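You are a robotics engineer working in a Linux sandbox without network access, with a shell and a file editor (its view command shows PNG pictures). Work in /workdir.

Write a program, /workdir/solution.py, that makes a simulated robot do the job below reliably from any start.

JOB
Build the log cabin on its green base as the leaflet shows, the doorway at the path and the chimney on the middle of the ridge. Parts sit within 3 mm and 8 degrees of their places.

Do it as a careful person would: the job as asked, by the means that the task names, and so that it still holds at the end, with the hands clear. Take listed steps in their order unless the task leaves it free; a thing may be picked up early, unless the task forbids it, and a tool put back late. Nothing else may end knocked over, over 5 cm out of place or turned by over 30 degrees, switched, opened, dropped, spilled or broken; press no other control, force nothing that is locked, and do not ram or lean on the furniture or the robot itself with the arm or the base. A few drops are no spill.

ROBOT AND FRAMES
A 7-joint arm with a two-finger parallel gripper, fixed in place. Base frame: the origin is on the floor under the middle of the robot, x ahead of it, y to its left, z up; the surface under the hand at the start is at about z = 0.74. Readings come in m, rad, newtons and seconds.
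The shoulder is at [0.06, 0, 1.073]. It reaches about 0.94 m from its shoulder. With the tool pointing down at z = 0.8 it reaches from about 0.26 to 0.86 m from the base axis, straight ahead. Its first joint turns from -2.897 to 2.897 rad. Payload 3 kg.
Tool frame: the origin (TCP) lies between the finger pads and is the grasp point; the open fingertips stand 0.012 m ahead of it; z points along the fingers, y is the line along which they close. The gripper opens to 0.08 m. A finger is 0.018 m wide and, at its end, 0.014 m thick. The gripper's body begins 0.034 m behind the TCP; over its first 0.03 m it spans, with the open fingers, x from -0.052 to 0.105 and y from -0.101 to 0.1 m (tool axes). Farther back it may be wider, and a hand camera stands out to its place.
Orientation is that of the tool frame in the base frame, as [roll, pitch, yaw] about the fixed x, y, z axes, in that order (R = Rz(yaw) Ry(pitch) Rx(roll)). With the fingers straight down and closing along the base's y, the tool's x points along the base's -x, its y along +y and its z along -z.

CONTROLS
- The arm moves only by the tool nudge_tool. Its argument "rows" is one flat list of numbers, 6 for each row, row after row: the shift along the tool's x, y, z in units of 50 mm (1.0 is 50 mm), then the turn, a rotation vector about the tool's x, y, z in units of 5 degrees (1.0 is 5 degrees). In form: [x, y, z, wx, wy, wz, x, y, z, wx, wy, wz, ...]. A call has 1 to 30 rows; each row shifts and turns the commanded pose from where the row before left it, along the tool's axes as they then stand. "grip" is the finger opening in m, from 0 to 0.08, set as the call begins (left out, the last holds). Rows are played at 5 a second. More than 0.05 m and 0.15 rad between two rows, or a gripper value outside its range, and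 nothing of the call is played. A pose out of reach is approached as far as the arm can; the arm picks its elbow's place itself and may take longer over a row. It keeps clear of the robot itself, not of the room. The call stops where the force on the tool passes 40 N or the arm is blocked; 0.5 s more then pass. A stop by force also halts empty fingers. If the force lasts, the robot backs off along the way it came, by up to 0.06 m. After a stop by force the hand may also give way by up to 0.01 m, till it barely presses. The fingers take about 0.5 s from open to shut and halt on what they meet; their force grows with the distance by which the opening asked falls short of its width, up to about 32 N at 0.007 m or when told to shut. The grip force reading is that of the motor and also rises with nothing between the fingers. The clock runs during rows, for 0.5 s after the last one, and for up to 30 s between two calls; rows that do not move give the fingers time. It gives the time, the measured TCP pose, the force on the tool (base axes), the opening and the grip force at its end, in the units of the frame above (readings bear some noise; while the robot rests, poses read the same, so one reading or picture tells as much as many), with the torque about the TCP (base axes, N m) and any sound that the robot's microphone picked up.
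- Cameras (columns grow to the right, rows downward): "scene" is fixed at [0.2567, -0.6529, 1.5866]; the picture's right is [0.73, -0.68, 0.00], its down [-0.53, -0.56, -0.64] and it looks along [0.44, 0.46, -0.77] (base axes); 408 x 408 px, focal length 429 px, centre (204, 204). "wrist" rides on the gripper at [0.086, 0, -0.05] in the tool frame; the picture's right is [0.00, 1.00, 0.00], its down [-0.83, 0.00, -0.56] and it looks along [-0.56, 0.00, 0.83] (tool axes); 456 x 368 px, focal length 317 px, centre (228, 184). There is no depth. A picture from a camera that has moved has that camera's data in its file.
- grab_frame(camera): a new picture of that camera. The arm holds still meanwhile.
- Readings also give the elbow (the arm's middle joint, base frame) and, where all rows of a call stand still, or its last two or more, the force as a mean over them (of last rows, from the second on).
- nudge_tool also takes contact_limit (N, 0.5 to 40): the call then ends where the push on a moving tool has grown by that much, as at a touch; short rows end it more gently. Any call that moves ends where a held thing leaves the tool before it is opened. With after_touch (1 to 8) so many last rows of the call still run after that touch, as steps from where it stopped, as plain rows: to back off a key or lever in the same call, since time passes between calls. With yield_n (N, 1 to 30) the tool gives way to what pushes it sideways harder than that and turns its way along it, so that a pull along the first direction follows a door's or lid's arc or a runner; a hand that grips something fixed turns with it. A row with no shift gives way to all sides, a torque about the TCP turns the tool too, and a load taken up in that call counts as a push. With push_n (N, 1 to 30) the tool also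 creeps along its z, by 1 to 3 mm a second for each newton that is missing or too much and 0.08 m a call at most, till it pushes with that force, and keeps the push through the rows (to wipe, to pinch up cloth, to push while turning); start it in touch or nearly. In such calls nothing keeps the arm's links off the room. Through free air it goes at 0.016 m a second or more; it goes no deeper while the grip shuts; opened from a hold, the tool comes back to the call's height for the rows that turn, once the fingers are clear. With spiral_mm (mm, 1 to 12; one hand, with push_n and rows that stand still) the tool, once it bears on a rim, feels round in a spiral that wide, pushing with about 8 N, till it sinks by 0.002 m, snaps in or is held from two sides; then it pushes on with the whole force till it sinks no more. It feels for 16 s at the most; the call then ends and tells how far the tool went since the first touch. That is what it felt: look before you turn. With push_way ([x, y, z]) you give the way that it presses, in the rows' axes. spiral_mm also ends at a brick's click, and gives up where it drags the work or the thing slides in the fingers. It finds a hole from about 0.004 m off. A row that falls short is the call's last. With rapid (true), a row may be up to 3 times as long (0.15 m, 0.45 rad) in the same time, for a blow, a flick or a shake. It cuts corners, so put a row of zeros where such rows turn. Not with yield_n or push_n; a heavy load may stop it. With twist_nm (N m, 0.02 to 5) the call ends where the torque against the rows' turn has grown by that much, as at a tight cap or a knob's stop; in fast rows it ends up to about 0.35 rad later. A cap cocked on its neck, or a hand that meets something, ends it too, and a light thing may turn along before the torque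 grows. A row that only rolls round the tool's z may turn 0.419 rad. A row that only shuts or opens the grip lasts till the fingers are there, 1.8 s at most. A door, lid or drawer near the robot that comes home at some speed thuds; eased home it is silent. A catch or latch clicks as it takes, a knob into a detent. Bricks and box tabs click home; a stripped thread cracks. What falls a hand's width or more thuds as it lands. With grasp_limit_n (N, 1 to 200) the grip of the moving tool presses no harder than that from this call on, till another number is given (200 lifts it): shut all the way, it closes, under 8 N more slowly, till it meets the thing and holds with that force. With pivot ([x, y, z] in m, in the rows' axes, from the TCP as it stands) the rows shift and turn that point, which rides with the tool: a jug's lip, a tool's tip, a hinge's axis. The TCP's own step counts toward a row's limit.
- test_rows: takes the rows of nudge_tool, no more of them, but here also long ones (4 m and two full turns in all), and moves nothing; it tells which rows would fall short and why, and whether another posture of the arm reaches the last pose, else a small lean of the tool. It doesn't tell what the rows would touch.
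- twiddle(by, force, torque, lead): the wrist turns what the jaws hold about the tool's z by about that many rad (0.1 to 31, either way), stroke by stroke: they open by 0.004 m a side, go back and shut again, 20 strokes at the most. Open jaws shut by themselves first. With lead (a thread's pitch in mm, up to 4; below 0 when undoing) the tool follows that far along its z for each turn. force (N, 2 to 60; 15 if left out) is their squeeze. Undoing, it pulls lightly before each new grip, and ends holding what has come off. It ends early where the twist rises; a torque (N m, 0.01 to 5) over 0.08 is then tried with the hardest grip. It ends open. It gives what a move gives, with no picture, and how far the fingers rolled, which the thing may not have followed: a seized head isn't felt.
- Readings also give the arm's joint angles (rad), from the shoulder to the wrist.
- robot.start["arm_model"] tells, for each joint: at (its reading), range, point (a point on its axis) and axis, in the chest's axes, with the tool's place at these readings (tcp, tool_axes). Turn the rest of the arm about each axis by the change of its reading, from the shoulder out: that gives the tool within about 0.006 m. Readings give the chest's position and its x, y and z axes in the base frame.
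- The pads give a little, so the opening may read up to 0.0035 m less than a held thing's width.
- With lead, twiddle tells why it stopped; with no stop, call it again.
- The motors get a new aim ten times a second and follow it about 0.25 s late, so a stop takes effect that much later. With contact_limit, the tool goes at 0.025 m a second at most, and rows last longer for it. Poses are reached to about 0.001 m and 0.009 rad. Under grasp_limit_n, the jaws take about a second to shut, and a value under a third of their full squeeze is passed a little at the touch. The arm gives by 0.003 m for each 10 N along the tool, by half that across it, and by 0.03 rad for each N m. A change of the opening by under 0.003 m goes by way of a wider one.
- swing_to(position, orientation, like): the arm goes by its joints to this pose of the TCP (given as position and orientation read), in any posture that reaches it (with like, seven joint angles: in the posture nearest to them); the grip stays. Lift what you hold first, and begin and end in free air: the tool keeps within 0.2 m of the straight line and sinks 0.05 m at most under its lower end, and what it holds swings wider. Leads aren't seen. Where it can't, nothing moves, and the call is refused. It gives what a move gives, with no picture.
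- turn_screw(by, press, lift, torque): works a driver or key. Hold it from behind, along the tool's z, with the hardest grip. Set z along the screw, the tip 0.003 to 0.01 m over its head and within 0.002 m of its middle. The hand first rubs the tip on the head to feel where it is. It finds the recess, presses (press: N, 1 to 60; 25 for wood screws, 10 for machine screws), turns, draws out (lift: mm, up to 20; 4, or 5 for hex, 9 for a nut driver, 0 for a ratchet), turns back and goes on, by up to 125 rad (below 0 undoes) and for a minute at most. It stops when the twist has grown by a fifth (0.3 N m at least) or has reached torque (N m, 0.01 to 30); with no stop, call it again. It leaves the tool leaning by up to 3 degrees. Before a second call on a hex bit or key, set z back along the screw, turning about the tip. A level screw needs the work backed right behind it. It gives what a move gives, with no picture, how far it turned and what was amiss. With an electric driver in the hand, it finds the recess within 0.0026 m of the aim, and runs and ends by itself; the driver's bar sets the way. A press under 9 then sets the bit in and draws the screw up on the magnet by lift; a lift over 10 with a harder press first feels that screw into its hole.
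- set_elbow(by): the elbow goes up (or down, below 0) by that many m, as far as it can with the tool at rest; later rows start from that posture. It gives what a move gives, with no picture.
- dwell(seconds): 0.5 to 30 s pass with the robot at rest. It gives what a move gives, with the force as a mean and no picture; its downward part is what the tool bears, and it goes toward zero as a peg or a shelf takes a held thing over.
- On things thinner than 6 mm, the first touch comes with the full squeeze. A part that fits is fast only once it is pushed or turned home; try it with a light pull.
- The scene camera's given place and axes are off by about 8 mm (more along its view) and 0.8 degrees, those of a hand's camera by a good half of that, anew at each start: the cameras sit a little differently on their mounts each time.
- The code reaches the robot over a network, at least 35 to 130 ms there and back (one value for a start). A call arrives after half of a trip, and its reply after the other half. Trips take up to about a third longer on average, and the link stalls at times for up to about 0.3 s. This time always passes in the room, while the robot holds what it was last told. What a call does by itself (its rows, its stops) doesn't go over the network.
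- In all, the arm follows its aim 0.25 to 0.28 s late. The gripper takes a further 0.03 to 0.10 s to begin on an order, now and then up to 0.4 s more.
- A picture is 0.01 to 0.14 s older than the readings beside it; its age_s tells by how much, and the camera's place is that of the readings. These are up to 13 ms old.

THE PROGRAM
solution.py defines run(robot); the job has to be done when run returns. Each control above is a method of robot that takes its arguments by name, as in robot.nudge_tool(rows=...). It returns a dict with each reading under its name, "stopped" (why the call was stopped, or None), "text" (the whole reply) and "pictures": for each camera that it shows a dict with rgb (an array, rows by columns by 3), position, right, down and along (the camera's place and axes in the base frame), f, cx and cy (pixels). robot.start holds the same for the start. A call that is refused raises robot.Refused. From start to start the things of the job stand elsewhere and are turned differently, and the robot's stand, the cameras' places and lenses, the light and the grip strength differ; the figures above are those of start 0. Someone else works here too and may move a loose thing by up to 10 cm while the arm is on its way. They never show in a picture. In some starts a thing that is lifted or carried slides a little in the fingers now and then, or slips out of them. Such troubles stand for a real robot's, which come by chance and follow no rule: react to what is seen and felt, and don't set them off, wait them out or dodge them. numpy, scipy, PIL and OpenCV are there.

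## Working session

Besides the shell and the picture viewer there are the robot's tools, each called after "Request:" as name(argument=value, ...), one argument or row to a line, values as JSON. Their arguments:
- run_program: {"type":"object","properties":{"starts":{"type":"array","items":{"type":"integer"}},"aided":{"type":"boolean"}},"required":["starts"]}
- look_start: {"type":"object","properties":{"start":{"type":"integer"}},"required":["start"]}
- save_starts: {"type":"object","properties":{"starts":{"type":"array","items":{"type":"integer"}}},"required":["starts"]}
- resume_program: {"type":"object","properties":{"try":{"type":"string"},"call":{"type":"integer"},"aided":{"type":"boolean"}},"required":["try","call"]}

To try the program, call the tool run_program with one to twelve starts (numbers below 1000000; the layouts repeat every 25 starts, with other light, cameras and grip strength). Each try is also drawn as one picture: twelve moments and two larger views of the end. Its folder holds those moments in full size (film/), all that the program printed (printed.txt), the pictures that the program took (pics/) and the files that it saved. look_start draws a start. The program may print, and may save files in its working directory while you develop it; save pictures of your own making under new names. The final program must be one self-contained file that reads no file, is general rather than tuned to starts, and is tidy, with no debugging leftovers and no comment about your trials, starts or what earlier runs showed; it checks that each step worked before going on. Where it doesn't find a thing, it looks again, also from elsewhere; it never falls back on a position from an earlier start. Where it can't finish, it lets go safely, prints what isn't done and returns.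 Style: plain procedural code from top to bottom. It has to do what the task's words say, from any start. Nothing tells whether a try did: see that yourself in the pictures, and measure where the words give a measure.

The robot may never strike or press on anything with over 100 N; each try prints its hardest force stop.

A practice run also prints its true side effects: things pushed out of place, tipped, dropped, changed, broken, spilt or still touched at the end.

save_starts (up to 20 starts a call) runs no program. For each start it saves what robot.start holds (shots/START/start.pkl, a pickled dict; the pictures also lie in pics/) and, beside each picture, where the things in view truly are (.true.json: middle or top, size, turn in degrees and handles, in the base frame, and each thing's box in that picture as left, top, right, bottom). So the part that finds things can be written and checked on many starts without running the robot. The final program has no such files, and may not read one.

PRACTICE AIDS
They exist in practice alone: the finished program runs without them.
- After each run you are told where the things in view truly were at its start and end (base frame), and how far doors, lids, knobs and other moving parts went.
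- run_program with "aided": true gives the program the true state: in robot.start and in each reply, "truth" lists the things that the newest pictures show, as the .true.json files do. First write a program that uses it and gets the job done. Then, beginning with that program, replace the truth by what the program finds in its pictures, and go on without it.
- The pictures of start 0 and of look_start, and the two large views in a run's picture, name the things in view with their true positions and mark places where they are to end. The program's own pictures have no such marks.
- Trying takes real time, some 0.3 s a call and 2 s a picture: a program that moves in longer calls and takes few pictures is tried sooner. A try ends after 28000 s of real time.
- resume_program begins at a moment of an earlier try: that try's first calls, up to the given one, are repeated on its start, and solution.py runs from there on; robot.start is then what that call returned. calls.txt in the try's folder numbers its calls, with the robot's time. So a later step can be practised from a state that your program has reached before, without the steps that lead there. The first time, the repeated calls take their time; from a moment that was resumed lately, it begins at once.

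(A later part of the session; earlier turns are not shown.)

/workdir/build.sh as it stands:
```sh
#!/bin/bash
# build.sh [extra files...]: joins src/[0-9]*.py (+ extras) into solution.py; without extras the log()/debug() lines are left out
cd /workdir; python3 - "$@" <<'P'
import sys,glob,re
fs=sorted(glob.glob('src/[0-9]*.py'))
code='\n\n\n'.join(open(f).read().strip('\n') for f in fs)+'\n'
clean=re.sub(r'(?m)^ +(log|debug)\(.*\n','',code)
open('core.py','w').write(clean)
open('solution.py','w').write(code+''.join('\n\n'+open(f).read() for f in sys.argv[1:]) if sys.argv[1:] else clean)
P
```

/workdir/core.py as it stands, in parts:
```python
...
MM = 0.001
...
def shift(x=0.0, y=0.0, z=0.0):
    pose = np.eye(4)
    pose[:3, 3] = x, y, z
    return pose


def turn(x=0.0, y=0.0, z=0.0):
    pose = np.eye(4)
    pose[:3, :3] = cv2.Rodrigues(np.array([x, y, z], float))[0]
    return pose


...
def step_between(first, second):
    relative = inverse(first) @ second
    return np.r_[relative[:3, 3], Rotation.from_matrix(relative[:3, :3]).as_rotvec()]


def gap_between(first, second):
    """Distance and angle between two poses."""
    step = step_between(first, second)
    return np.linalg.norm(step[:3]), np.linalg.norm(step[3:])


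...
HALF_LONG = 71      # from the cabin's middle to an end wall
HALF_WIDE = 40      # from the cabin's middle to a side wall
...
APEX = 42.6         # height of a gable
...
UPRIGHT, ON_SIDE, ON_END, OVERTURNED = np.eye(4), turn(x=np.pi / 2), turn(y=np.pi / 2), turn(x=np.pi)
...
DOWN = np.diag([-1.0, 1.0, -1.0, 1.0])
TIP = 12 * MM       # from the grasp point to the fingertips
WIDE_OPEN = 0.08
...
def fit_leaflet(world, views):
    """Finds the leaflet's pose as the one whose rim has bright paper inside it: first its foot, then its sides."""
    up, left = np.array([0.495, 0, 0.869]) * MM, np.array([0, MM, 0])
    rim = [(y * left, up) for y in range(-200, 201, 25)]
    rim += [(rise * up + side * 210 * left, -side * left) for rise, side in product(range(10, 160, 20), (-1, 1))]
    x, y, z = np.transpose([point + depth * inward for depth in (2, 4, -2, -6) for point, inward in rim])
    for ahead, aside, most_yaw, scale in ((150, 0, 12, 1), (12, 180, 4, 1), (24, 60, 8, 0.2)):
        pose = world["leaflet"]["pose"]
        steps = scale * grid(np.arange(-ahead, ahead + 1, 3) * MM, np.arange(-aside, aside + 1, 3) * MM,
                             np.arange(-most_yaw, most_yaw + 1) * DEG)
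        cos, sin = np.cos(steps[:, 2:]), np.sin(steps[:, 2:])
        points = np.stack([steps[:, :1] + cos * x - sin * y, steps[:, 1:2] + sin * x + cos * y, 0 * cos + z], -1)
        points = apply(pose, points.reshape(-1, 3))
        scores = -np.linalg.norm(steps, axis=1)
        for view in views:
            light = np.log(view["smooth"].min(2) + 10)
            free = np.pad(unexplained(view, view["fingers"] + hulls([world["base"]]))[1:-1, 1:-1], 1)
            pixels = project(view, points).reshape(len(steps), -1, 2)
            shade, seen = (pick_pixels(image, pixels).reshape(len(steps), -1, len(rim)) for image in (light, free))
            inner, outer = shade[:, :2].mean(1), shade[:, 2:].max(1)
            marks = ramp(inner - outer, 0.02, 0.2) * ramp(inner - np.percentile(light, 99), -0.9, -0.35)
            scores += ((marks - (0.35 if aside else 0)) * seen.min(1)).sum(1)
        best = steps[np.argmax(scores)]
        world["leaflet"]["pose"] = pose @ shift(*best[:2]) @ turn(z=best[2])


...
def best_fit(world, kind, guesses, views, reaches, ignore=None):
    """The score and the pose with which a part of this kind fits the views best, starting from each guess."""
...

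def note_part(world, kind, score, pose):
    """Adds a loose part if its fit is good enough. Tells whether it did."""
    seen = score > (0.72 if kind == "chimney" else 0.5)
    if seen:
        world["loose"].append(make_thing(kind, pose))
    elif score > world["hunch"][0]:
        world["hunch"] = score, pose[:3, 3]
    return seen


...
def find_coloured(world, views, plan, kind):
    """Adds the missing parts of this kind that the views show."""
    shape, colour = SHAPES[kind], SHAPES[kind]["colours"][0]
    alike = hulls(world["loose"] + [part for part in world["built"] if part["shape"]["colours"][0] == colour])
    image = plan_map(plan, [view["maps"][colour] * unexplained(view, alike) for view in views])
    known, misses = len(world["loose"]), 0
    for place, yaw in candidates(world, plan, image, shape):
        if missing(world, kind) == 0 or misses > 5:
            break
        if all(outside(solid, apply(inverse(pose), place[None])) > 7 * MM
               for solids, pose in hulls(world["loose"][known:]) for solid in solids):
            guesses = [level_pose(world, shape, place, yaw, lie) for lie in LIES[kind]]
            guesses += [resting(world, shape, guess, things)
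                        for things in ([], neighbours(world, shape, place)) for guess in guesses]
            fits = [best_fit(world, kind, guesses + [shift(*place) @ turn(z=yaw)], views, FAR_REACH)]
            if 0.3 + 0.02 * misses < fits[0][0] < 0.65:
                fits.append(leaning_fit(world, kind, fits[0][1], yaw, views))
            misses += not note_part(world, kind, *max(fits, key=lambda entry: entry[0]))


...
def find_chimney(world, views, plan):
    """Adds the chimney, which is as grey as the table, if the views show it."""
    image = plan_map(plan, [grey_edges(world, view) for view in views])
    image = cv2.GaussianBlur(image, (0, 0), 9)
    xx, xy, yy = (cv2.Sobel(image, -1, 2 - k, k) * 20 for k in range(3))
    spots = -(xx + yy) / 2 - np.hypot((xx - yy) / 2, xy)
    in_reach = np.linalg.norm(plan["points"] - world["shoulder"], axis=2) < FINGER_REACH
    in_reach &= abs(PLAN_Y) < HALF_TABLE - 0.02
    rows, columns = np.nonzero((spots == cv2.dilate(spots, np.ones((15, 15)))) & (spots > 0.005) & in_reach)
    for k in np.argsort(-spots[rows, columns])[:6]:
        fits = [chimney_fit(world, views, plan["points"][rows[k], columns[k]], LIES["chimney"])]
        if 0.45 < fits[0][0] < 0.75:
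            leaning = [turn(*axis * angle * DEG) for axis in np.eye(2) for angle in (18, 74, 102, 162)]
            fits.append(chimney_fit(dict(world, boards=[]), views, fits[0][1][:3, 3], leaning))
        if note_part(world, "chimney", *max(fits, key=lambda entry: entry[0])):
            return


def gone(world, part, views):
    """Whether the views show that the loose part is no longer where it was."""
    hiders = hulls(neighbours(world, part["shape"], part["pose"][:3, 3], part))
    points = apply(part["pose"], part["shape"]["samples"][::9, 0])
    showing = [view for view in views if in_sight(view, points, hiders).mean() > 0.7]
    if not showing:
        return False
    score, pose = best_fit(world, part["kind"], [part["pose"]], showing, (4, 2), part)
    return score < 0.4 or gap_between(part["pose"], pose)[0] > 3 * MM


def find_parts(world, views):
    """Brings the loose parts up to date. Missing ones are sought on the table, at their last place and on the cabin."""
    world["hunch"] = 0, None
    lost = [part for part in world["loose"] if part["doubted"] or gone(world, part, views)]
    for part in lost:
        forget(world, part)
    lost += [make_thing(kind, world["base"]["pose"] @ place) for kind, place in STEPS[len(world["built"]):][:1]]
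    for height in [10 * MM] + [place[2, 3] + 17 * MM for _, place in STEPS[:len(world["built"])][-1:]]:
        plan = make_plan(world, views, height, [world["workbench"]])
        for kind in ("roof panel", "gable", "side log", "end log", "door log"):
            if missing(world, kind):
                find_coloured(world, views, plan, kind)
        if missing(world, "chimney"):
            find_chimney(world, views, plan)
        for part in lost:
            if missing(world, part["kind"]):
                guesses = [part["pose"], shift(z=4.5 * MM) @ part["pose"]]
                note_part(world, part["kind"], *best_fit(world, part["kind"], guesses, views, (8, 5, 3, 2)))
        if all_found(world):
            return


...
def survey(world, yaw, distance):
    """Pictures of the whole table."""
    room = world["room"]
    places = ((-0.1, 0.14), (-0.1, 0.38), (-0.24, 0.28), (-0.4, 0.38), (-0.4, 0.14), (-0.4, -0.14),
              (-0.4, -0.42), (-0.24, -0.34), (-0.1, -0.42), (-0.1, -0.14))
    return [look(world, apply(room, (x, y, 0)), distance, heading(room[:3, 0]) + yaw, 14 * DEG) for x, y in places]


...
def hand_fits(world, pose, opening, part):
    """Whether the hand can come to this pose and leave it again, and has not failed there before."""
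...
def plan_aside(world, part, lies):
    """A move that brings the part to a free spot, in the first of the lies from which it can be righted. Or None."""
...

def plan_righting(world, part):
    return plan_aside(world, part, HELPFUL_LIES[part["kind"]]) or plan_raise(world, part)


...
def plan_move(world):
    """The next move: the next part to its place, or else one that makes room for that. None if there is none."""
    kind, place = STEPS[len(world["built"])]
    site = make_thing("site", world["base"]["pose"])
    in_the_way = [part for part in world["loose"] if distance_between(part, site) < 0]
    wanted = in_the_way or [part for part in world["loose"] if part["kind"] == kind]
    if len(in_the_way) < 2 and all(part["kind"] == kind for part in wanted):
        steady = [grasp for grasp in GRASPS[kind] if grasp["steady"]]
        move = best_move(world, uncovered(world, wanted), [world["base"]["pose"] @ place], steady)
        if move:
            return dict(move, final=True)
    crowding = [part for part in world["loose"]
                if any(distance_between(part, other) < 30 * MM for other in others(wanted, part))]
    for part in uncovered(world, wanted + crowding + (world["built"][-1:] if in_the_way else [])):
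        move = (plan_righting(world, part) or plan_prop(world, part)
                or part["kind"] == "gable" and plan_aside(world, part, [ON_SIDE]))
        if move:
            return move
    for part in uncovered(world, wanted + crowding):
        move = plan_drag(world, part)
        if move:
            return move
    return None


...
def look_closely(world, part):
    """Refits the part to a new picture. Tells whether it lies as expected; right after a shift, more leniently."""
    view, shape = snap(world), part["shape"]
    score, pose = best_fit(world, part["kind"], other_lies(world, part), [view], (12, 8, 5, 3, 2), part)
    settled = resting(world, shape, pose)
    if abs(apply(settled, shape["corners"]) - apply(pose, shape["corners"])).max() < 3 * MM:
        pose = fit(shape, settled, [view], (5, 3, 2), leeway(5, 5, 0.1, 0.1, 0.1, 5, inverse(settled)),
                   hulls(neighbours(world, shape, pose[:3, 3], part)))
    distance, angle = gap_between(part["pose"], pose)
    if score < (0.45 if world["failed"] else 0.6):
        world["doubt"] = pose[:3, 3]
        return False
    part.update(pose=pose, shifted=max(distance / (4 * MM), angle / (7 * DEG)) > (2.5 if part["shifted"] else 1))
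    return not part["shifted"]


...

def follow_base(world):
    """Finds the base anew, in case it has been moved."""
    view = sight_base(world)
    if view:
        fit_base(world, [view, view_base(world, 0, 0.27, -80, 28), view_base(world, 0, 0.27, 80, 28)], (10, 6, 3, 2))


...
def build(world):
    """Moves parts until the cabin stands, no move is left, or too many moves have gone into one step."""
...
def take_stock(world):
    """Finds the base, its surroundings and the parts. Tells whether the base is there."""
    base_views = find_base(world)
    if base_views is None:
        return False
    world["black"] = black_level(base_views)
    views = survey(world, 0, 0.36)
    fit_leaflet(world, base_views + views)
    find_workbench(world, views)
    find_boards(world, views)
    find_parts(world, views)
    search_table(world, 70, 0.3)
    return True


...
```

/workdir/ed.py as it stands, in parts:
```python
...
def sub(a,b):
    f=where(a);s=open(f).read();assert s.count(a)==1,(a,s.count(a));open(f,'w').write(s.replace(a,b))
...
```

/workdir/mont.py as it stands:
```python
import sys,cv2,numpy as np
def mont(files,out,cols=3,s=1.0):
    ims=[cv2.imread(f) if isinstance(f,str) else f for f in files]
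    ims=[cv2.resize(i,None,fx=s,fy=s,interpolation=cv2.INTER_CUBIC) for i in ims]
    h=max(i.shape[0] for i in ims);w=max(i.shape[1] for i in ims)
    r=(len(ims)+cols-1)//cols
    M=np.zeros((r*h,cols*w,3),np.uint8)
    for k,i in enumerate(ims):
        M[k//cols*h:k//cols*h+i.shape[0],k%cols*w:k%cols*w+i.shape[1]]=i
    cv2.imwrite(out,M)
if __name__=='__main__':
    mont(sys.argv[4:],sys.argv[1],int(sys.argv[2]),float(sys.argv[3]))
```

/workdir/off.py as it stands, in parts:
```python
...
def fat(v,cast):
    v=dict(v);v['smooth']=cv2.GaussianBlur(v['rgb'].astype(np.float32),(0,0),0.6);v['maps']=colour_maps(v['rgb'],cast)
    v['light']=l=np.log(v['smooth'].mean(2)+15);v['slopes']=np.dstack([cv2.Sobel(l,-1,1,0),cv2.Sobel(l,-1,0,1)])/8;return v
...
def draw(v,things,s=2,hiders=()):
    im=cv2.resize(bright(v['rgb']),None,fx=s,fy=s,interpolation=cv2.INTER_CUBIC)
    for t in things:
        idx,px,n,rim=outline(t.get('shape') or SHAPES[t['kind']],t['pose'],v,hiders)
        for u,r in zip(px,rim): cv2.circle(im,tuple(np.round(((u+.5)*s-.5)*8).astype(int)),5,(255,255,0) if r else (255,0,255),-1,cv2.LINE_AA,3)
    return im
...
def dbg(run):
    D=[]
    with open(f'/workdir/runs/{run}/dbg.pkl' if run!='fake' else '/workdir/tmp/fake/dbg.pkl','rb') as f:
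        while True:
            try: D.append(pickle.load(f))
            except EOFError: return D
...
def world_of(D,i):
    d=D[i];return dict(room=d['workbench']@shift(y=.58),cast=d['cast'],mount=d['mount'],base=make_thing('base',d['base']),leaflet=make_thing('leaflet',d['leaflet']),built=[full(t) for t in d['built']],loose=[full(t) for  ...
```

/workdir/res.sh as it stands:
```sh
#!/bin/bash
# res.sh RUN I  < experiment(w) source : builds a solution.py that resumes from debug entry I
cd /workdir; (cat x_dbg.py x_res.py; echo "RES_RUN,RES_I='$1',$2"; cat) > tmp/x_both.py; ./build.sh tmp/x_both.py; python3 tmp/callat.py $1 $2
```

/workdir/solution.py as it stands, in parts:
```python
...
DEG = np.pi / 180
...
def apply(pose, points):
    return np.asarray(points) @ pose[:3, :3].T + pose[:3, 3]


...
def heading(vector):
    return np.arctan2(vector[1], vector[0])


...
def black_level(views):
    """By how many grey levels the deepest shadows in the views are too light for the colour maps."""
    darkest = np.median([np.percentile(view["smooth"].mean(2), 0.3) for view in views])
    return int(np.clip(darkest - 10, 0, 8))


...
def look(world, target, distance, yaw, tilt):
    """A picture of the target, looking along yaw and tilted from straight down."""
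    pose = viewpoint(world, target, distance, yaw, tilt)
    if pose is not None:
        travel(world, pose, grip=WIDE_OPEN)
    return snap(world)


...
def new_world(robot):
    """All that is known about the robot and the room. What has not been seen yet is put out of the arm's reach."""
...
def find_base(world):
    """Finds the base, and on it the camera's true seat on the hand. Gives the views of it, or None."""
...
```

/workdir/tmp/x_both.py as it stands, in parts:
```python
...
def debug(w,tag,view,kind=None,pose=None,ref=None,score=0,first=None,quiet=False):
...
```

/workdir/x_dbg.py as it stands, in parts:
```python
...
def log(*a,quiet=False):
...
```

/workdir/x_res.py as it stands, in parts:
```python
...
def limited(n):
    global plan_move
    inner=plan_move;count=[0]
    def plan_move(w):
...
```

View /workdir/tmp/a.png

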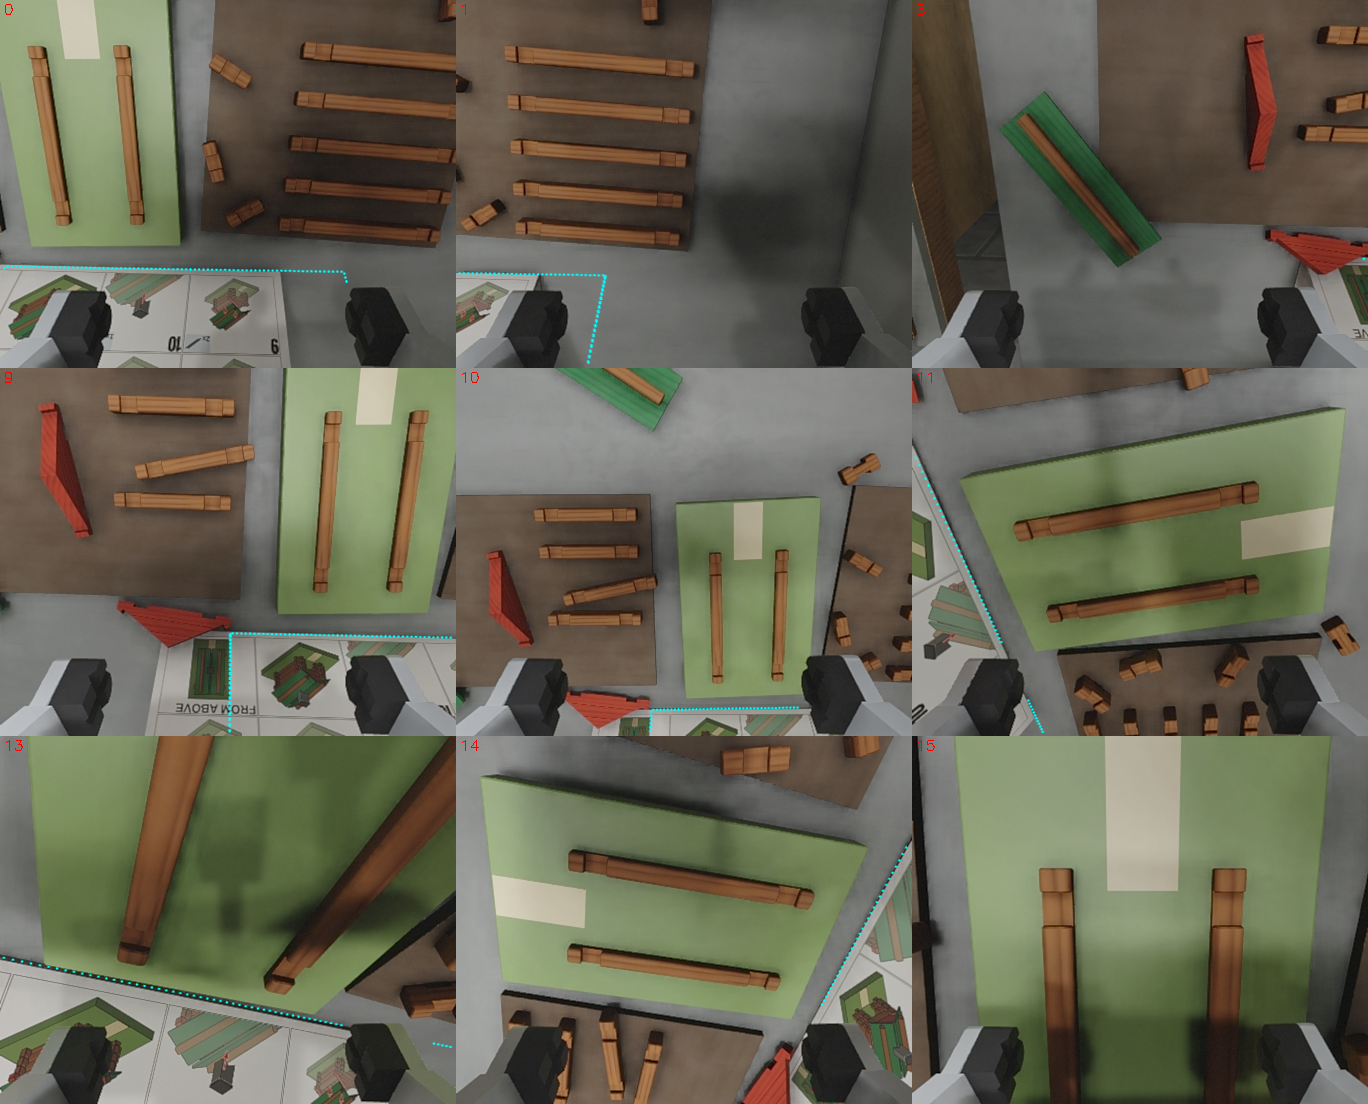

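```bash
cd /workdir && cat > tmp/x_leaf.py <<'E'
def _run(robot):
    w=new_world(robot)
    bv=find_base(w);w['black']=black_level(bv);room=w['room']
    vs=[look(w,apply(room,(0.11,y,0.19)),0.44,heading(room[:3,0]),52*DEG) for y in (-0.1,0.1)]
    debug(w,'survey',vs+bv)
E
cat x_dbg.py tmp/x_leaf.py > tmp/x_both.py && ./build.sh tmp/x_both.py && tail -12 solution.py
```

```text
    DBG.append(0)
    with open('dbg.pkl','ab') as f: pickle.dump(dict(tag=tag,view=slim(view),first=slim(first),part=kind and dict(kind=kind,pose=pose),ref=ref,score=score,hold=w['hold'],cast=w['cast'],mount=w['mount'],base=w['base']['pose'],leaflet=w['leaflet']['pose'],workbench=w['workbench']['pose'],built=[lite(t) for t in w['built']],loose=[lite(t) for t in w['loose']],boards=w['boards'] if len(DBG)==1 else None,clock=w['reading']['clock'],shoulder=w['shoulder'],lens=w['lens'],table=w['table']),f)
_run=run
def run(robot):
    try: _run(robot)
    except Exception as e:
        log(traceback.format_exc());builtins.print('CRASH',repr(e)[:200])
def _run(robot):
    w=new_world(robot)
    bv=find_base(w);w['black']=black_level(bv);room=w['room']
    vs=[look(w,apply(room,(0.11,y,0.19)),0.44,heading(room[:3,0]),52*DEG) for y in (-0.1,0.1)]
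    debug(w,'survey',vs+bv)
```

Request:
run_program(
  starts=[1227,181,193,190,195,4232],
)

```text
start 1227: the program ran to its end; ended at 35 s after 18 calls; force stops 0; side effects: none; picture: runs/052_start1227/film.png
truly, at the start (base frame, m): cabin base middle [0.627, 0.016, 0.757], turned -88.0 degrees; side wall log middle [0.427, 0.357, 0.755], turned -176.0 degrees; side wall log middle [0.553, 0.315, 0.759], turned -93.0 degrees; side wall log middle [0.598, 0.313, 0.759], turned -93.0 degrees; side wall log middle [0.642, 0.311, 0.759], turned -93.0 degrees; side wall log middle [0.687, 0.308, 0.759], turned -93.0 degrees; side wall log middle [0.732, 0.306, 0.759], turned -93.0 degrees; door log middle [0.458, 0.142, 0.747], turned -59.0 degrees; end wall log middle [0.507, -0.179, 0.759], turned -90.0 degrees; door log middle [0.57, 0.156, 0.759], turned -120.0 degrees; end wall log middle [0.552, -0.179, 0.759], turned -90.0 degrees; door log middle [0.66, 0.141, 0.759], turned 16.0 degrees; end wall log middle [0.603, -0.157, 0.759], turned 102.0 degrees; door log middle [0.716, 0.178, 0.759], turned 122.0 degrees; end wall log middle [0.642, -0.179, 0.759], turned -90.0 degrees; cabin gable middle [0.789, -0.183, 0.759], turned -98.0 degrees
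truly, at the end (base frame, m): cabin base middle [0.627, 0.016, 0.757], turned -88.0 degrees; side wall log middle [0.427, 0.357, 0.755], turned -176.0 degrees; side wall log middle [0.553, 0.315, 0.759], turned -93.0 degrees; side wall log middle [0.598, 0.313, 0.759], turned -93.0 degrees; side wall log middle [0.642, 0.311, 0.759], turned -93.0 degrees; side wall log middle [0.687, 0.308, 0.759], turned -93.0 degrees; side wall log middle [0.732, 0.306, 0.759], turned -93.0 degrees; door log middle [0.458, 0.142, 0.747], turned -59.0 degrees; end wall log middle [0.507, -0.179, 0.759], turned -90.0 degrees; door log middle [0.57, 0.156, 0.759], turned -120.0 degrees; end wall log middle [0.552, -0.179, 0.759], turned -90.0 degrees; door log middle [0.66, 0.141, 0.759], turned 16.0 degrees; end wall log middle [0.603, -0.157, 0.759], turned 102.0 degrees; door log middle [0.716, 0.178, 0.759], turned 122.0 degrees; end wall log middle [0.642, -0.179, 0.759], turned -90.0 degrees; cabin gable middle [0.789, -0.183, 0.759], turned -98.0 degrees

start 181: the program ran to its end; ended at 36 s after 18 calls; force stops 0; side effects: none; picture: runs/052_start181/film.png
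truly, at the start (base frame, m): cabin base middle [0.678, -0.039, 0.757], turned -90.0 degrees; side wall log middle [0.436, 0.244, 0.75], turned -102.0 degrees; side wall log middle [0.624, 0.294, 0.759], turned 92.0 degrees; side wall log middle [0.665, 0.284, 0.759], turned -79.0 degrees; side wall log middle [0.715, 0.313, 0.759], turned -95.0 degrees; side wall log middle [0.769, 0.267, 0.759], turned -88.0 degrees; door log middle [0.492, 0.144, 0.75], turned -89.0 degrees; end wall log middle [0.518, -0.234, 0.757], turned -11.0 degrees; door log middle [0.63, 0.118, 0.759], turned -88.0 degrees; end wall log middle [0.602, -0.229, 0.759], turned -90.0 degrees; door log middle [0.708, 0.132, 0.759], turned -162.0 degrees; end wall log middle [0.647, -0.229, 0.759], turned -90.0 degrees; door log middle [0.768, 0.146, 0.759], turned 19.0 degrees; end wall log middle [0.692, -0.229, 0.759], turned -90.0 degrees; cabin gable middle [0.737, -0.229, 0.77], turned -90.0 degrees; roof panel middle [0.694, -0.359, 0.76], turned 0.0 degrees
truly, at the end (base frame, m): cabin base middle [0.678, -0.039, 0.757], turned -90.0 degrees; side wall log middle [0.436, 0.244, 0.75], turned -102.0 degrees; side wall log middle [0.574, 0.284, 0.759], turned -92.0 degrees; side wall log middle [0.624, 0.294, 0.759], turned 92.0 degrees; side wall log middle [0.665, 0.284, 0.759], turned -79.0 degrees; side wall log middle [0.715, 0.313, 0.759], turned -95.0 degrees; side wall log middle [0.769, 0.267, 0.759], turned -88.0 degrees; door log middle [0.492, 0.144, 0.75], turned -89.0 degrees; end wall log middle [0.518, -0.234, 0.757], turned -11.0 degrees; door log middle [0.63, 0.118, 0.759], turned -88.0 degrees; end wall log middle [0.602, -0.229, 0.759], turned -90.0 degrees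; door log middle [0.708, 0.132, 0.759], turned -162.0 degrees; end wall log middle [0.647, -0.229, 0.759], turned -90.0 degrees; door log middle [0.768, 0.146, 0.759], turned 19.0 degrees; end wall log middle [0.692, -0.229, 0.759], turned -90.0 degrees; cabin gable middle [0.737, -0.229, 0.77], turned -90.0 degrees

start 193: the program ran to its end; ended at 35 s after 17 calls; force stops 0; side effects: none; picture: runs/052_start193/film.png
truly, at the start (base frame, m): cabin base middle [0.565, 0.445, 0.757], turned -47.0 degrees; side wall log middle [0.272, 0.595, 0.759], turned -46.0 degrees; side wall log middle [0.304, 0.626, 0.759], turned -46.0 degrees; side wall log middle [0.337, 0.657, 0.759], turned -46.0 degrees; side wall log middle [0.369, 0.689, 0.759], turned -46.0 degrees; side wall log middle [0.402, 0.72, 0.759], turned -46.0 degrees; side wall log middle [0.434, 0.751, 0.759], turned -46.0 degrees; door log middle [0.337, 0.405, 0.75], turned -122.0 degrees; end wall log middle [0.6, 0.211, 0.75], turned -46.0 degrees; door log middle [0.427, 0.522, 0.759], turned 141.0 degrees; end wall log middle [0.659, 0.264, 0.759], turned -45.0 degrees; door log middle [0.492, 0.598, 0.759], turned -117.0 degrees; end wall log middle [0.69, 0.296, 0.759], turned -45.0 degrees; door log middle [0.527, 0.663, 0.759], turned -30.0 degrees; end wall log middle [0.722, 0.328, 0.759], turned -45.0 degrees; cabin gable middle [0.647, 0.227, 0.77], turned 140.0 degrees
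truly, at the end (base frame, m): cabin base middle [0.565, 0.445, 0.757], turned -47.0 degrees; side wall log middle [0.272, 0.595, 0.759], turned -46.0 degrees; side wall log middle [0.304, 0.626, 0.759], turned -46.0 degrees; side wall log middle [0.337, 0.657, 0.759], turned -46.0 degrees; side wall log middle [0.369, 0.689, 0.759], turned -46.0 degrees; side wall log middle [0.402, 0.72, 0.759], turned -46.0 degrees; side wall log middle [0.434, 0.751, 0.759], turned -46.0 degrees; door log middle [0.337, 0.405, 0.75], turned -122.0 degrees; end wall log middle [0.6, 0.211, 0.75], turned -46.0 degrees; door log middle [0.427, 0.522, 0.759], turned 141.0 degrees; end wall log middle [0.659, 0.264, 0.759], turned -45.0 degrees; door log middle [0.492, 0.598, 0.759], turned -117.0 degrees; end wall log middle [0.69, 0.296, 0.759], turned -45.0 degrees; door log middle [0.527, 0.663, 0.759], turned -30.0 degrees; end wall log middle [0.722, 0.328, 0.759], turned -45.0 degrees; cabin gable middle [0.647, 0.227, 0.77], turned 140.0 degrees

start 190: the program ran to its end; ended at 40 s after 21 calls; force stops 0; side effects: none; picture: runs/052_start190/film.png
truly, at the start (base frame, m): cabin base middle [0.567, -0.022, 0.757], turned 90.0 degrees; side wall log middle [0.464, 0.243, 0.75], turned 82.0 degrees; side wall log middle [0.553, 0.263, 0.759], turned -90.0 degrees; side wall log middle [0.598, 0.263, 0.759], turned -90.0 degrees; side wall log middle [0.643, 0.263, 0.759], turned -90.0 degrees; side wall log middle [0.688, 0.301, 0.759], turned 83.0 degrees; side wall log middle [0.797, 0.303, 0.755], turned -45.0 degrees; door log middle [0.527, 0.119, 0.759], turned -90.0 degrees; end wall log middle [0.471, -0.158, 0.757], turned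 171.0 degrees; door log middle [0.575, 0.137, 0.759], turned 119.0 degrees; end wall log middle [0.552, -0.229, 0.759], turned -90.0 degrees; door log middle [0.651, 0.119, 0.759], turned -90.0 degrees; end wall log middle [0.597, -0.229, 0.759], turned -90.0 degrees; door log middle [0.678, 0.175, 0.759], turned -91.0 degrees; end wall log middle [0.642, -0.229, 0.759], turned -90.0 degrees; cabin gable middle [0.687, -0.229, 0.77], turned -90.0 degrees
truly, at the end (base frame, m): cabin base middle [0.567, -0.022, 0.757], turned 90.0 degrees; side wall log middle [0.464, 0.243, 0.75], turned 82.0 degrees; side wall log middle [0.553, 0.263, 0.759], turned -90.0 degrees; side wall log middle [0.598, 0.263, 0.759], turned -90.0 degrees; side wall log middle [0.643, 0.263, 0.759], turned -90.0 degrees; side wall log middle [0.688, 0.301, 0.759], turned 83.0 degrees; side wall log middle [0.797, 0.303, 0.755], turned -45.0 degrees; door log middle [0.527, 0.119, 0.759], turned -90.0 degrees; end wall log middle [0.471, -0.158, 0.757], turned 171.0 degrees; door log middle [0.575, 0.137, 0.759], turned 119.0 degrees; end wall log middle [0.552, -0.229, 0.759], turned -90.0 degrees; door log middle [0.651, 0.119, 0.759], turned -90.0 degrees; end wall log middle [0.597, -0.229, 0.759], turned -90.0 degrees; door log middle [0.678, 0.175, 0.759], turned -91.0 degrees; end wall log middle [0.642, -0.229, 0.759], turned -90.0 degrees; cabin gable middle [0.687, -0.229, 0.77], turned -90.0 degrees

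start 195: the program ran to its end; ended at 37 s after 18 calls; force stops 0; side effects: none; picture: runs/052_start195/film.png
truly, at the start (base frame, m): cabin base middle [0.656, -0.033, 0.757], turned -91.0 degrees; side wall log middle [0.48, 0.255, 0.754], turned 49.0 degrees; side wall log middle [0.593, 0.28, 0.759], turned -92.0 degrees; side wall log middle [0.638, 0.279, 0.759], turned -92.0 degrees; side wall log middle [0.683, 0.277, 0.759], turned -92.0 degrees; side wall log middle [0.728, 0.275, 0.759], turned -92.0 degrees; side wall log middle [0.773, 0.274, 0.759], turned -92.0 degrees; door log middle [0.535, 0.126, 0.759], turned 102.0 degrees; end wall log middle [0.557, -0.229, 0.759], turned -90.0 degrees; door log middle [0.597, 0.128, 0.759], turned -61.0 degrees; end wall log middle [0.602, -0.229, 0.759], turned -90.0 degrees; door log middle [0.716, 0.082, 0.747], turned -2.0 degrees; end wall log middle [0.647, -0.229, 0.759], turned -90.0 degrees; door log middle [0.767, 0.15, 0.759], turned 122.0 degrees; end wall log middle [0.692, -0.229, 0.759], turned -90.0 degrees; cabin gable middle [0.767, -0.194, 0.77], turned -51.0 degrees
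truly, at the end (base frame, m): cabin base middle [0.656, -0.033, 0.757], turned -91.0 degrees; side wall log middle [0.48, 0.255, 0.754], turned 49.0 degrees; side wall log middle [0.593, 0.28, 0.759], turned -92.0 degrees; side wall log middle [0.638, 0.279, 0.759], turned -92.0 degrees; side wall log middle [0.683, 0.277, 0.759], turned -92.0 degrees; side wall log middle [0.728, 0.275, 0.759], turned -92.0 degrees; side wall log middle [0.773, 0.274, 0.759], turned -92.0 degrees; door log middle [0.535, 0.126, 0.759], turned 102.0 degrees; end wall log middle [0.557, -0.229, 0.759], turned -90.0 degrees; door log middle [0.597, 0.128, 0.759], turned -61.0 degrees; end wall log middle [0.602, -0.229, 0.759], turned -90.0 degrees; door log middle [0.716, 0.082, 0.747], turned -2.0 degrees; end wall log middle [0.647, -0.229, 0.759], turned -90.0 degrees; door log middle [0.767, 0.15, 0.759], turned 122.0 degrees; end wall log middle [0.692, -0.229, 0.759], turned -90.0 degrees; cabin gable middle [0.767, -0.194, 0.77], turned -51.0 degrees

start 4232: the program ran to its end; ended at 35 s after 17 calls; force stops 0; side effects: none; picture: runs/052_start4232/film.png
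truly, at the start (base frame, m): cabin base middle [0.608, -0.089, 0.757], turned -86.0 degrees; side wall log middle [0.478, 0.237, 0.758], turned 118.0 degrees; side wall log middle [0.552, 0.218, 0.759], turned -91.0 degrees; side wall log middle [0.597, 0.217, 0.759], turned -91.0 degrees; side wall log middle [0.639, 0.248, 0.759], turned -97.0 degrees; side wall log middle [0.687, 0.216, 0.759], turned -91.0 degrees; side wall log middle [0.796, 0.258, 0.755], turned 45.0 degrees; door log middle [0.493, 0.102, 0.759], turned 31.0 degrees; end wall log middle [0.507, -0.279, 0.759], turned -90.0 degrees; door log middle [0.573, 0.058, 0.759], turned 144.0 degrees; end wall log middle [0.552, -0.279, 0.759], turned -90.0 degrees; door log middle [0.632, 0.086, 0.759], turned -101.0 degrees; end wall log middle [0.597, -0.279, 0.759], turned -90.0 degrees; door log middle [0.694, 0.058, 0.759], turned -91.0 degrees; end wall log middle [0.642, -0.279, 0.759], turned -90.0 degrees; cabin gable middle [0.416, -0.269, 0.762], turned 90.0 degrees
truly, at the end (base frame, m): cabin base middle [0.608, -0.089, 0.757], turned -86.0 degrees; side wall log middle [0.478, 0.237, 0.758], turned 118.0 degrees; side wall log middle [0.552, 0.218, 0.759], turned -91.0 degrees; side wall log middle [0.597, 0.217, 0.759], turned -91.0 degrees; side wall log middle [0.639, 0.248, 0.759], turned -97.0 degrees; side wall log middle [0.687, 0.216, 0.759], turned -91.0 degrees; side wall log middle [0.796, 0.258, 0.755], turned 45.0 degrees; door log middle [0.493, 0.102, 0.759], turned 31.0 degrees; end wall log middle [0.507, -0.279, 0.759], turned -90.0 degrees; door log middle [0.573, 0.058, 0.759], turned 144.0 degrees; end wall log middle [0.552, -0.279, 0.759], turned -90.0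 degrees; door log middle [0.632, 0.086, 0.759], turned -101.0 degrees; end wall log middle [0.597, -0.279, 0.759], turned -90.0 degrees; door log middle [0.694, 0.058, 0.759], turned -91.0 degrees; end wall log middle [0.642, -0.279, 0.759], turned -90.0 degrees; cabin gable middle [0.416, -0.269, 0.762], turned 90.0 degrees
```

```bash
cd /workdir && cat > tmp/lf2.py <<'E'
import sys;sys.path.insert(0,'/workdir')
from off import *
ims=[]
for s in (1227,181,193,190,195,4232):
    D=dbg(f'052_start{s}');d=D[0];w=world_of(D,0);vs=[fat(v,d['cast']) for v in d['view']]
    g=w['leaflet']['pose'];t=time.time();fit_leaflet(w,vs);print(s,(step_between(g,w['leaflet']['pose'])/U)[[0,1,5]],round(time.time()-t,1))
    for v in vs[:2]:
        im=draw(v,[w['leaflet']],1);cv2.putText(im,str(s),(3,14),0,.5,(0,0,255),1);ims.append(im)
mont(ims,'tmp/a.png',4,.85)
E
python3 tmp/lf2.py
```

```text
1227 [14.75 -7.2  -1.8 ] 2.5
181 [  12.32 -112.15    2.  ] 2.4
193 [ 16.19 103.28   4.4 ] 2.3
190 [54.91 -8.33 -2.6 ] 2.4
195 [ 36.56 -50.31   1.8 ] 2.3
4232 [ 17.78 -23.3   -1.8 ] 2.2
```

View /workdir/tmp/a.png

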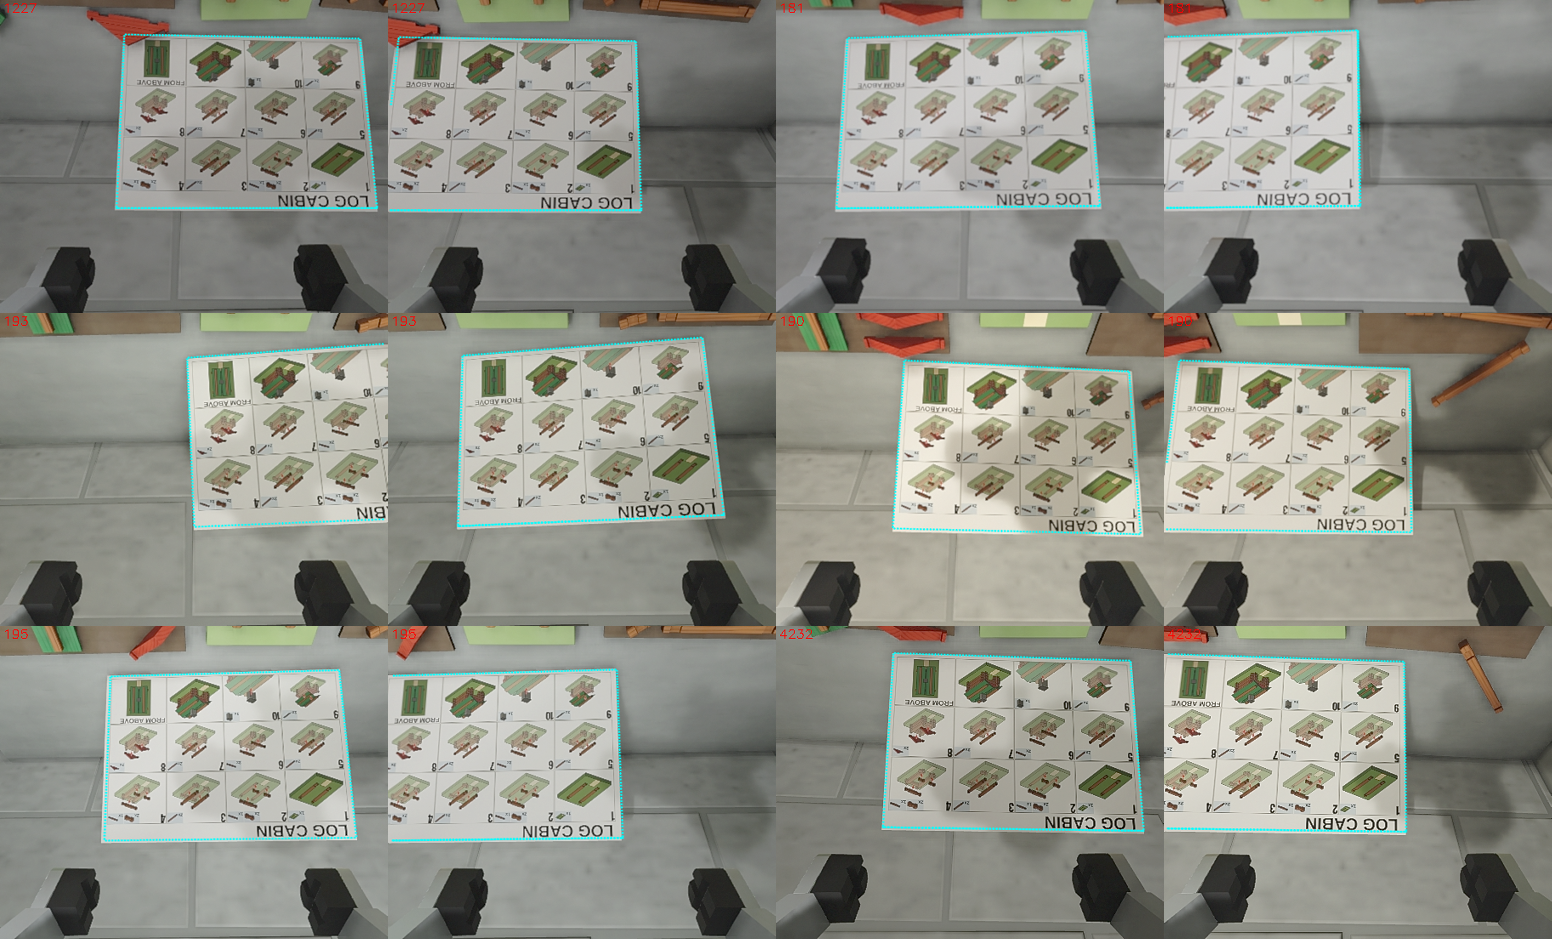

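```bash
cd /workdir && cat ed.py && python3 - <<'E'
from ed import *
sub('''    """Finds the leaflet's pose as the one whose rim has bright paper inside it: first its foot, then its sides."""
    up, left = np.array([0.495, 0, 0.869]) * MM, np.array([0, MM, 0])
    rim = [(y * left, up) for y in range(-200, 201, 25)]
    rim += [(rise * up + side * 210 * left, -side * left) for rise, side in product(range(10, 160, 20), (-1, 1))]
''','''    """Finds the leaflet's pose as the one whose rim has bright paper inside it: first how far back, then how far aside."""
    up, left = np.array([0.495, 0, 0.869]) * MM, np.array([0, MM, 0])
    rim = [(y * left, up) for y in range(-200, 201, 25)] + [(300 * up + y * left, -up) for y in range(-200, 201, 50)]
    rim += [(rise * up + side * 210 * left, -side * left) for rise, side in product(range(10, 300, 25), (-1, 1))]
'''.replace("Finds the leaflet's pose as the one whose rim has bright paper inside it: first how far back, then how far aside.","Finds the pose in which the leaflet's rim has bright paper inside it: first how far back, then how far aside."))
E
./build.sh x_dbg.py; cat > tmp/lf3.py <<'E'
import sys;sys.path.insert(0,'/workdir')
from off import *
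for s in sys.argv[1:]:
    D=dbg(f'052_start{s}');d=D[0];w=world_of(D,0);vs=[fat(v,d['cast']) for v in d['view']]
    g=w['leaflet']['pose'];fit_leaflet(w,vs);ref=w['leaflet']['pose'];out=[]
    for p in (shift(-.1),shift(-.1,.05)@turn(z=.1),shift(.03,-.05)@turn(z=-.12),shift(-.07,-.06)@turn(z=.12)):
        w['leaflet']['pose']=g@p;fit_leaflet(w,vs);out.append((step_between(ref,w['leaflet']['pose'])/U)[[0,1,5]].round(0))
    print(s,(step_between(g,ref)/U)[[0,1,5]],*out)
E
(python3 tmp/lf3.py 1227 181 193 & python3 tmp/lf3.py 190 195 4232; wait)
```

```text
import re,glob
def where(a):
    fs=[f for f in sorted(glob.glob('/workdir/src/*.py')) if a in open(f).read()];assert len(fs)==1,(a,fs);return fs[0]
def sub(a,b):
    f=where(a);s=open(f).read();assert s.count(a)==1,(a,s.count(a));open(f,'w').write(s.replace(a,b))
def func(new,name=None):
    name=name or re.search(r'def (\w+)',new).group(1);f=where('def '+name+'(');s=open(f).read().rstrip('\n')
    m=re.search(r'^def '+name+r'\(.*?(?=\n\n\n|\Z)',s,re.S|re.M)
    s=s[:m.start()]+new.strip('\n')+s[m.end():];open(f,'w').write(re.sub(r'\n{4,}','\n\n\n',s).strip('\n')+'\n')
1227 [14.64 -7.19 -1.8 ] [ 0. -1.  0.] [ 0. -0. -0.] [-0. -0. -0.] [ 0. -1.  0.]
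181 [  12.3  -111.55    1.8 ] [-0. -1.  0.] [-0. -0.  0.] [-0. -1.  0.] [ 0. -1.  0.]
193 [ 16.76 103.3    4.4 ] [-0.  0.  0.] [-0.  0. -0.] [-0.  0. -0.] [-0.  0.  0.]
190 [54.19 -7.11 -2.2 ] [ 2. -1.  0.] [ 2. -1.  1.] [ 0. -0. -0.] [ 1. -1.  0.]
195 [ 34.24 -52.79   1.8 ] [-0. -0.  0.] [-0.  0. -0.] [-0.  0. -0.] [-1. -0. -0.]
4232 [ 17.81 -22.7   -2.  ] [ 0. -0.  0.] [-0. -0. -0.] [-0. -0. -0.] [ 0. -0. -0.]
```

```bash
cd /workdir && python3 - <<'E'
from ed import *
sub("(12, 180, 4, 1)","(12, 222, 4, 1)")
sub('''def follow_base(world):''','''def find_leaflet(world, base_views):
    """Finds the leaflet, and with it how far back the room's origin lies."""
    room = world["room"]
    views = [look(world, apply(room, (0.09, y, 0.16)), 0.44, heading(room[:3, 0]), 52 * DEG) for y in (-0.1, 0.1)]
    fit_leaflet(world, base_views + views)
    world["room"] = room @ shift(step_between(room, world["leaflet"]["pose"])[0])


def follow_base(world):''')
sub('''    views = survey(world, 0, 0.36)
    fit_leaflet(world, base_views + views)
''','''    find_leaflet(world, base_views)
    views = survey(world, 0, 0.36)
''')
# log length
sub('''def note_part(world, kind, score, pose):
    """Adds a loose part if its fit is good enough. Tells whether it did."""
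    seen = score > (0.72 if kind == "chimney" else 0.5)
''','''def mistaken(world, kind, score, pose, views, ignore=None):
    """Whether a log of the other length, flush with either end, fits the views clearly better than this log."""
    other = {"side log": "end log", "end log": "side log"}.get(kind)
    guesses = [pose @ shift(side * (HALF_LONG - HALF_WIDE) * MM) for side in (1, -1)]
    return bool(other) and best_fit(world, other, guesses, views, (4, 3, 2), ignore)[0] > max(score + 0.08, 0.72)


def note_part(world, kind, score, pose, views):
    """Adds a loose part if its fit is good enough. Tells whether it did."""
    seen = score > (0.72 if kind == "chimney" else 0.5) and not mistaken(world, kind, score, pose, views)
''')
sub("misses += not note_part(world, kind, *max(fits, key=lambda entry: entry[0]))","misses += not note_part(world, kind, *max(fits, key=lambda entry: entry[0]), views)")
sub('''if note_part(world, "chimney", *max(fits, key=lambda entry: entry[0])):''','''if note_part(world, "chimney", *max(fits, key=lambda entry: entry[0]), views):''')
sub('''guesses, views, (8, 5, 3, 2)))
        if all_found''','''guesses, views, (8, 5, 3, 2)), views)
        if all_found''')
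sub('''    return score < 0.4 or gap_between(part["pose"], pose)[0] > 3 * MM
''','''    return (score < 0.4 or gap_between(part["pose"], pose)[0] > 3 * MM
            or mistaken(world, part["kind"], score, pose, showing, part))
''')
sub('''    if score < (0.45 if world["failed"] else 0.6):
''','''    if score < (0.45 if world["failed"] else 0.6) or mistaken(world, part["kind"], score, pose, [view], part):
''')
# overturned gable
sub('''def plan_righting(world, part):''','''def plan_topple(world, part):
    """A stroke in which the pad of one finger lays an overturned gable on its face, or None."""
    if part["pose"][2, 2] > -0.5:
        return None
    for alike, pitch, flip in product(part["shape"]["alike"], (0, 25, -25, 50, -50), (0, np.pi)):
        foot = part["pose"] @ alike @ shift(0, -7.1 * MM, -APEX / 2 * MM) @ turn(y=np.pi + pitch * DEG)
        hand = shift(0, WIDE_OPEN / 2, TIP - 6 * MM) @ turn(z=flip) @ DOWN
        path = [foot @ shift(y=y * MM) @ hand for y in range(-5, 26)]
        if all(hand_fits(world, tool, WIDE_OPEN, part) for tool in (path[0], path[-1])):
            return {"part": part, "path": path, "opening": WIDE_OPEN, "options": {"contact_limit": 8}}
    return None


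def plan_righting(world, part):''')
sub('''or part["kind"] == "gable" and plan_aside(world, part, [ON_SIDE]))''','''or part["kind"] == "gable" and (plan_aside(world, part, [ON_SIDE]) or plan_topple(world, part)))''')
E
./build.sh x_dbg.py; python3 - <<'E'
from off import *
D=dbg('051_start7236');w=world_of(D,89);t=time.time();m=plan_move(w);print(time.time()-t, len(D),[ (i,D[i]['tag']) for i in range(78,len(D))])
print(m['part']['pose'],m['path'][0],m['path'][-1])
D=dbg('051_start4232');d=D[0];w=world_of(D,0);w['loose']=[];find_parts(w,[fat(v,d['cast']) for v in d['view'][:10]])
print([(p['kind'][:4],(p['pose'][:2,3]/MM).round()) for p in w['loose'] if 'log' in p['kind']])
E
cat tmp/callat.py
```

```text
0.28954124450683594 95 [(78, 'close'), (79, 'hold'), (80, 'check'), (81, 'close'), (82, 'close'), (83, 'search'), (84, 'search'), (85, 'check'), (86, 'close'), (87, 'close'), (88, 'hold'), (89, 'check'), (90, 'search'), (91, 'search'), (92, 'end'), (93, 'end'), (94, 'end')]
[[-0.4   0.89  0.21  0.43]
 [ 0.8   0.46 -0.39 -0.22]
 [-0.44  0.01 -0.9   0.76]
 [ 0.    0.    0.    1.  ]] [[-0.4   0.89  0.21  0.45]
 [ 0.8   0.46 -0.39 -0.2 ]
 [-0.44  0.01 -0.9   0.78]
 [ 0.    0.    0.    1.  ]] [[-0.4   0.89  0.21  0.48]
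 [ 0.8   0.46 -0.39 -0.18]
 [-0.44  0.01 -0.9   0.78]
 [ 0.    0.    0.    1.  ]]
[('side', array([552., 218.])), ('side', array([597., 218.])), ('side', array([478., 238.])), ('side', array([639., 248.])), ('side', array([687., 217.])), ('end ', array([ 553., -279.])), ('end ', array([ 597., -279.])), ('end ', array([ 642., -279.])), ('end ', array([ 508., -279.])), ('door', array([573.,  59.])), ('door', array([632.,  86.])), ('door', array([493., 103.])), ('door', array([694.,  59.]))]
import sys
sys.path.insert(0,'/workdir')
from off import *
D=dbg(sys.argv[1])
C=[l.split() for l in open(f'/workdir/runs/{sys.argv[1]}/calls.txt')]
for i in sys.argv[2:]:
    t=D[int(i)]['clock'];print(i,D[int(i)]['tag'],t,[c[0] for c in C if c[3]=='grab_frame' and abs(float(c[1])-t)<.6])
```

```bash
cd /workdir && ./res.sh 051_start7236 89 <<'E'
def experiment(w):
    limited(9);build(w)
E
```

```text
89 check 828.3 ['442']
```

Request:
resume_program(
  try="051_start7236",
  call=442,
)

```text
start 7236: the program ran to its end; ended at 1206 s after 153 calls; force stops 0; side effects: none; picture: runs/053_start7236/film.png
truly, at the start (base frame, m): cabin base middle [0.679, 0.018, 0.757], turned -86.0 degrees; side wall log middle [0.464, 0.289, 0.754], turned -155.0 degrees; side wall log middle [0.591, 0.316, 0.759], turned -86.0 degrees; side wall log middle [0.636, 0.319, 0.759], turned -86.0 degrees; side wall log middle [0.681, 0.322, 0.759], turned -86.0 degrees; side wall log middle [0.74, 0.338, 0.759], turned -72.0 degrees; side wall log middle [0.82, 0.323, 0.747], turned -88.0 degrees; door log middle [0.532, 0.217, 0.755], turned 159.0 degrees; end wall log middle [0.488, -0.21, 0.754], turned 161.0 degrees; door log middle [0.614, 0.181, 0.759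], turned -47.0 degrees; end wall log middle [0.597, -0.195, 0.759], turned -87.0 degrees; door log middle [0.712, 0.163, 0.759], turned 18.0 degrees; end wall log middle [0.642, -0.193, 0.759], turned -87.0 degrees; door log middle [0.795, 0.192, 0.759], turned 61.0 degrees; end wall log middle [0.687, -0.191, 0.759], turned -87.0 degrees; cabin gable middle [0.38, -0.262, 0.762], turned 117.0 degrees
truly, at the end (base frame, m): cabin base middle [0.679, 0.018, 0.757], turned -86.0 degrees; side wall log middle [0.691, 0.059, 0.803], turned -176.0 degrees; side wall log middle [0.691, 0.059, 0.783], turned -177.0 degrees; side wall log middle [0.697, -0.021, 0.803], turned -176.0 degrees; side wall log middle [0.696, -0.021, 0.822], turned -176.0 degrees; door log middle [0.62, 0.054, 0.793], turned -87.0 degrees; cabin gable middle [0.623, 0.013, 0.843], turned -86.0 degrees; roof panel middle [0.692, 0.052, 0.853], turned 4.0 degrees; cabin gable middle [0.764, 0.024, 0.843], turned -86.0 degrees; roof panel middle [0.403, -0.331, 0.751], turned 100.0 degrees; chimney middle [0.559, -0.333, 0.77], turned 97.0 degrees; roof parts board middle [0.669, -0.288, 0.744], turned -87.0 degrees; shortest rough log middle [0.475, -0.69, 0.877], turned -90.0 degrees; short rough log middle [0.522, -0.7, 0.877], turned -91.0 degrees
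```

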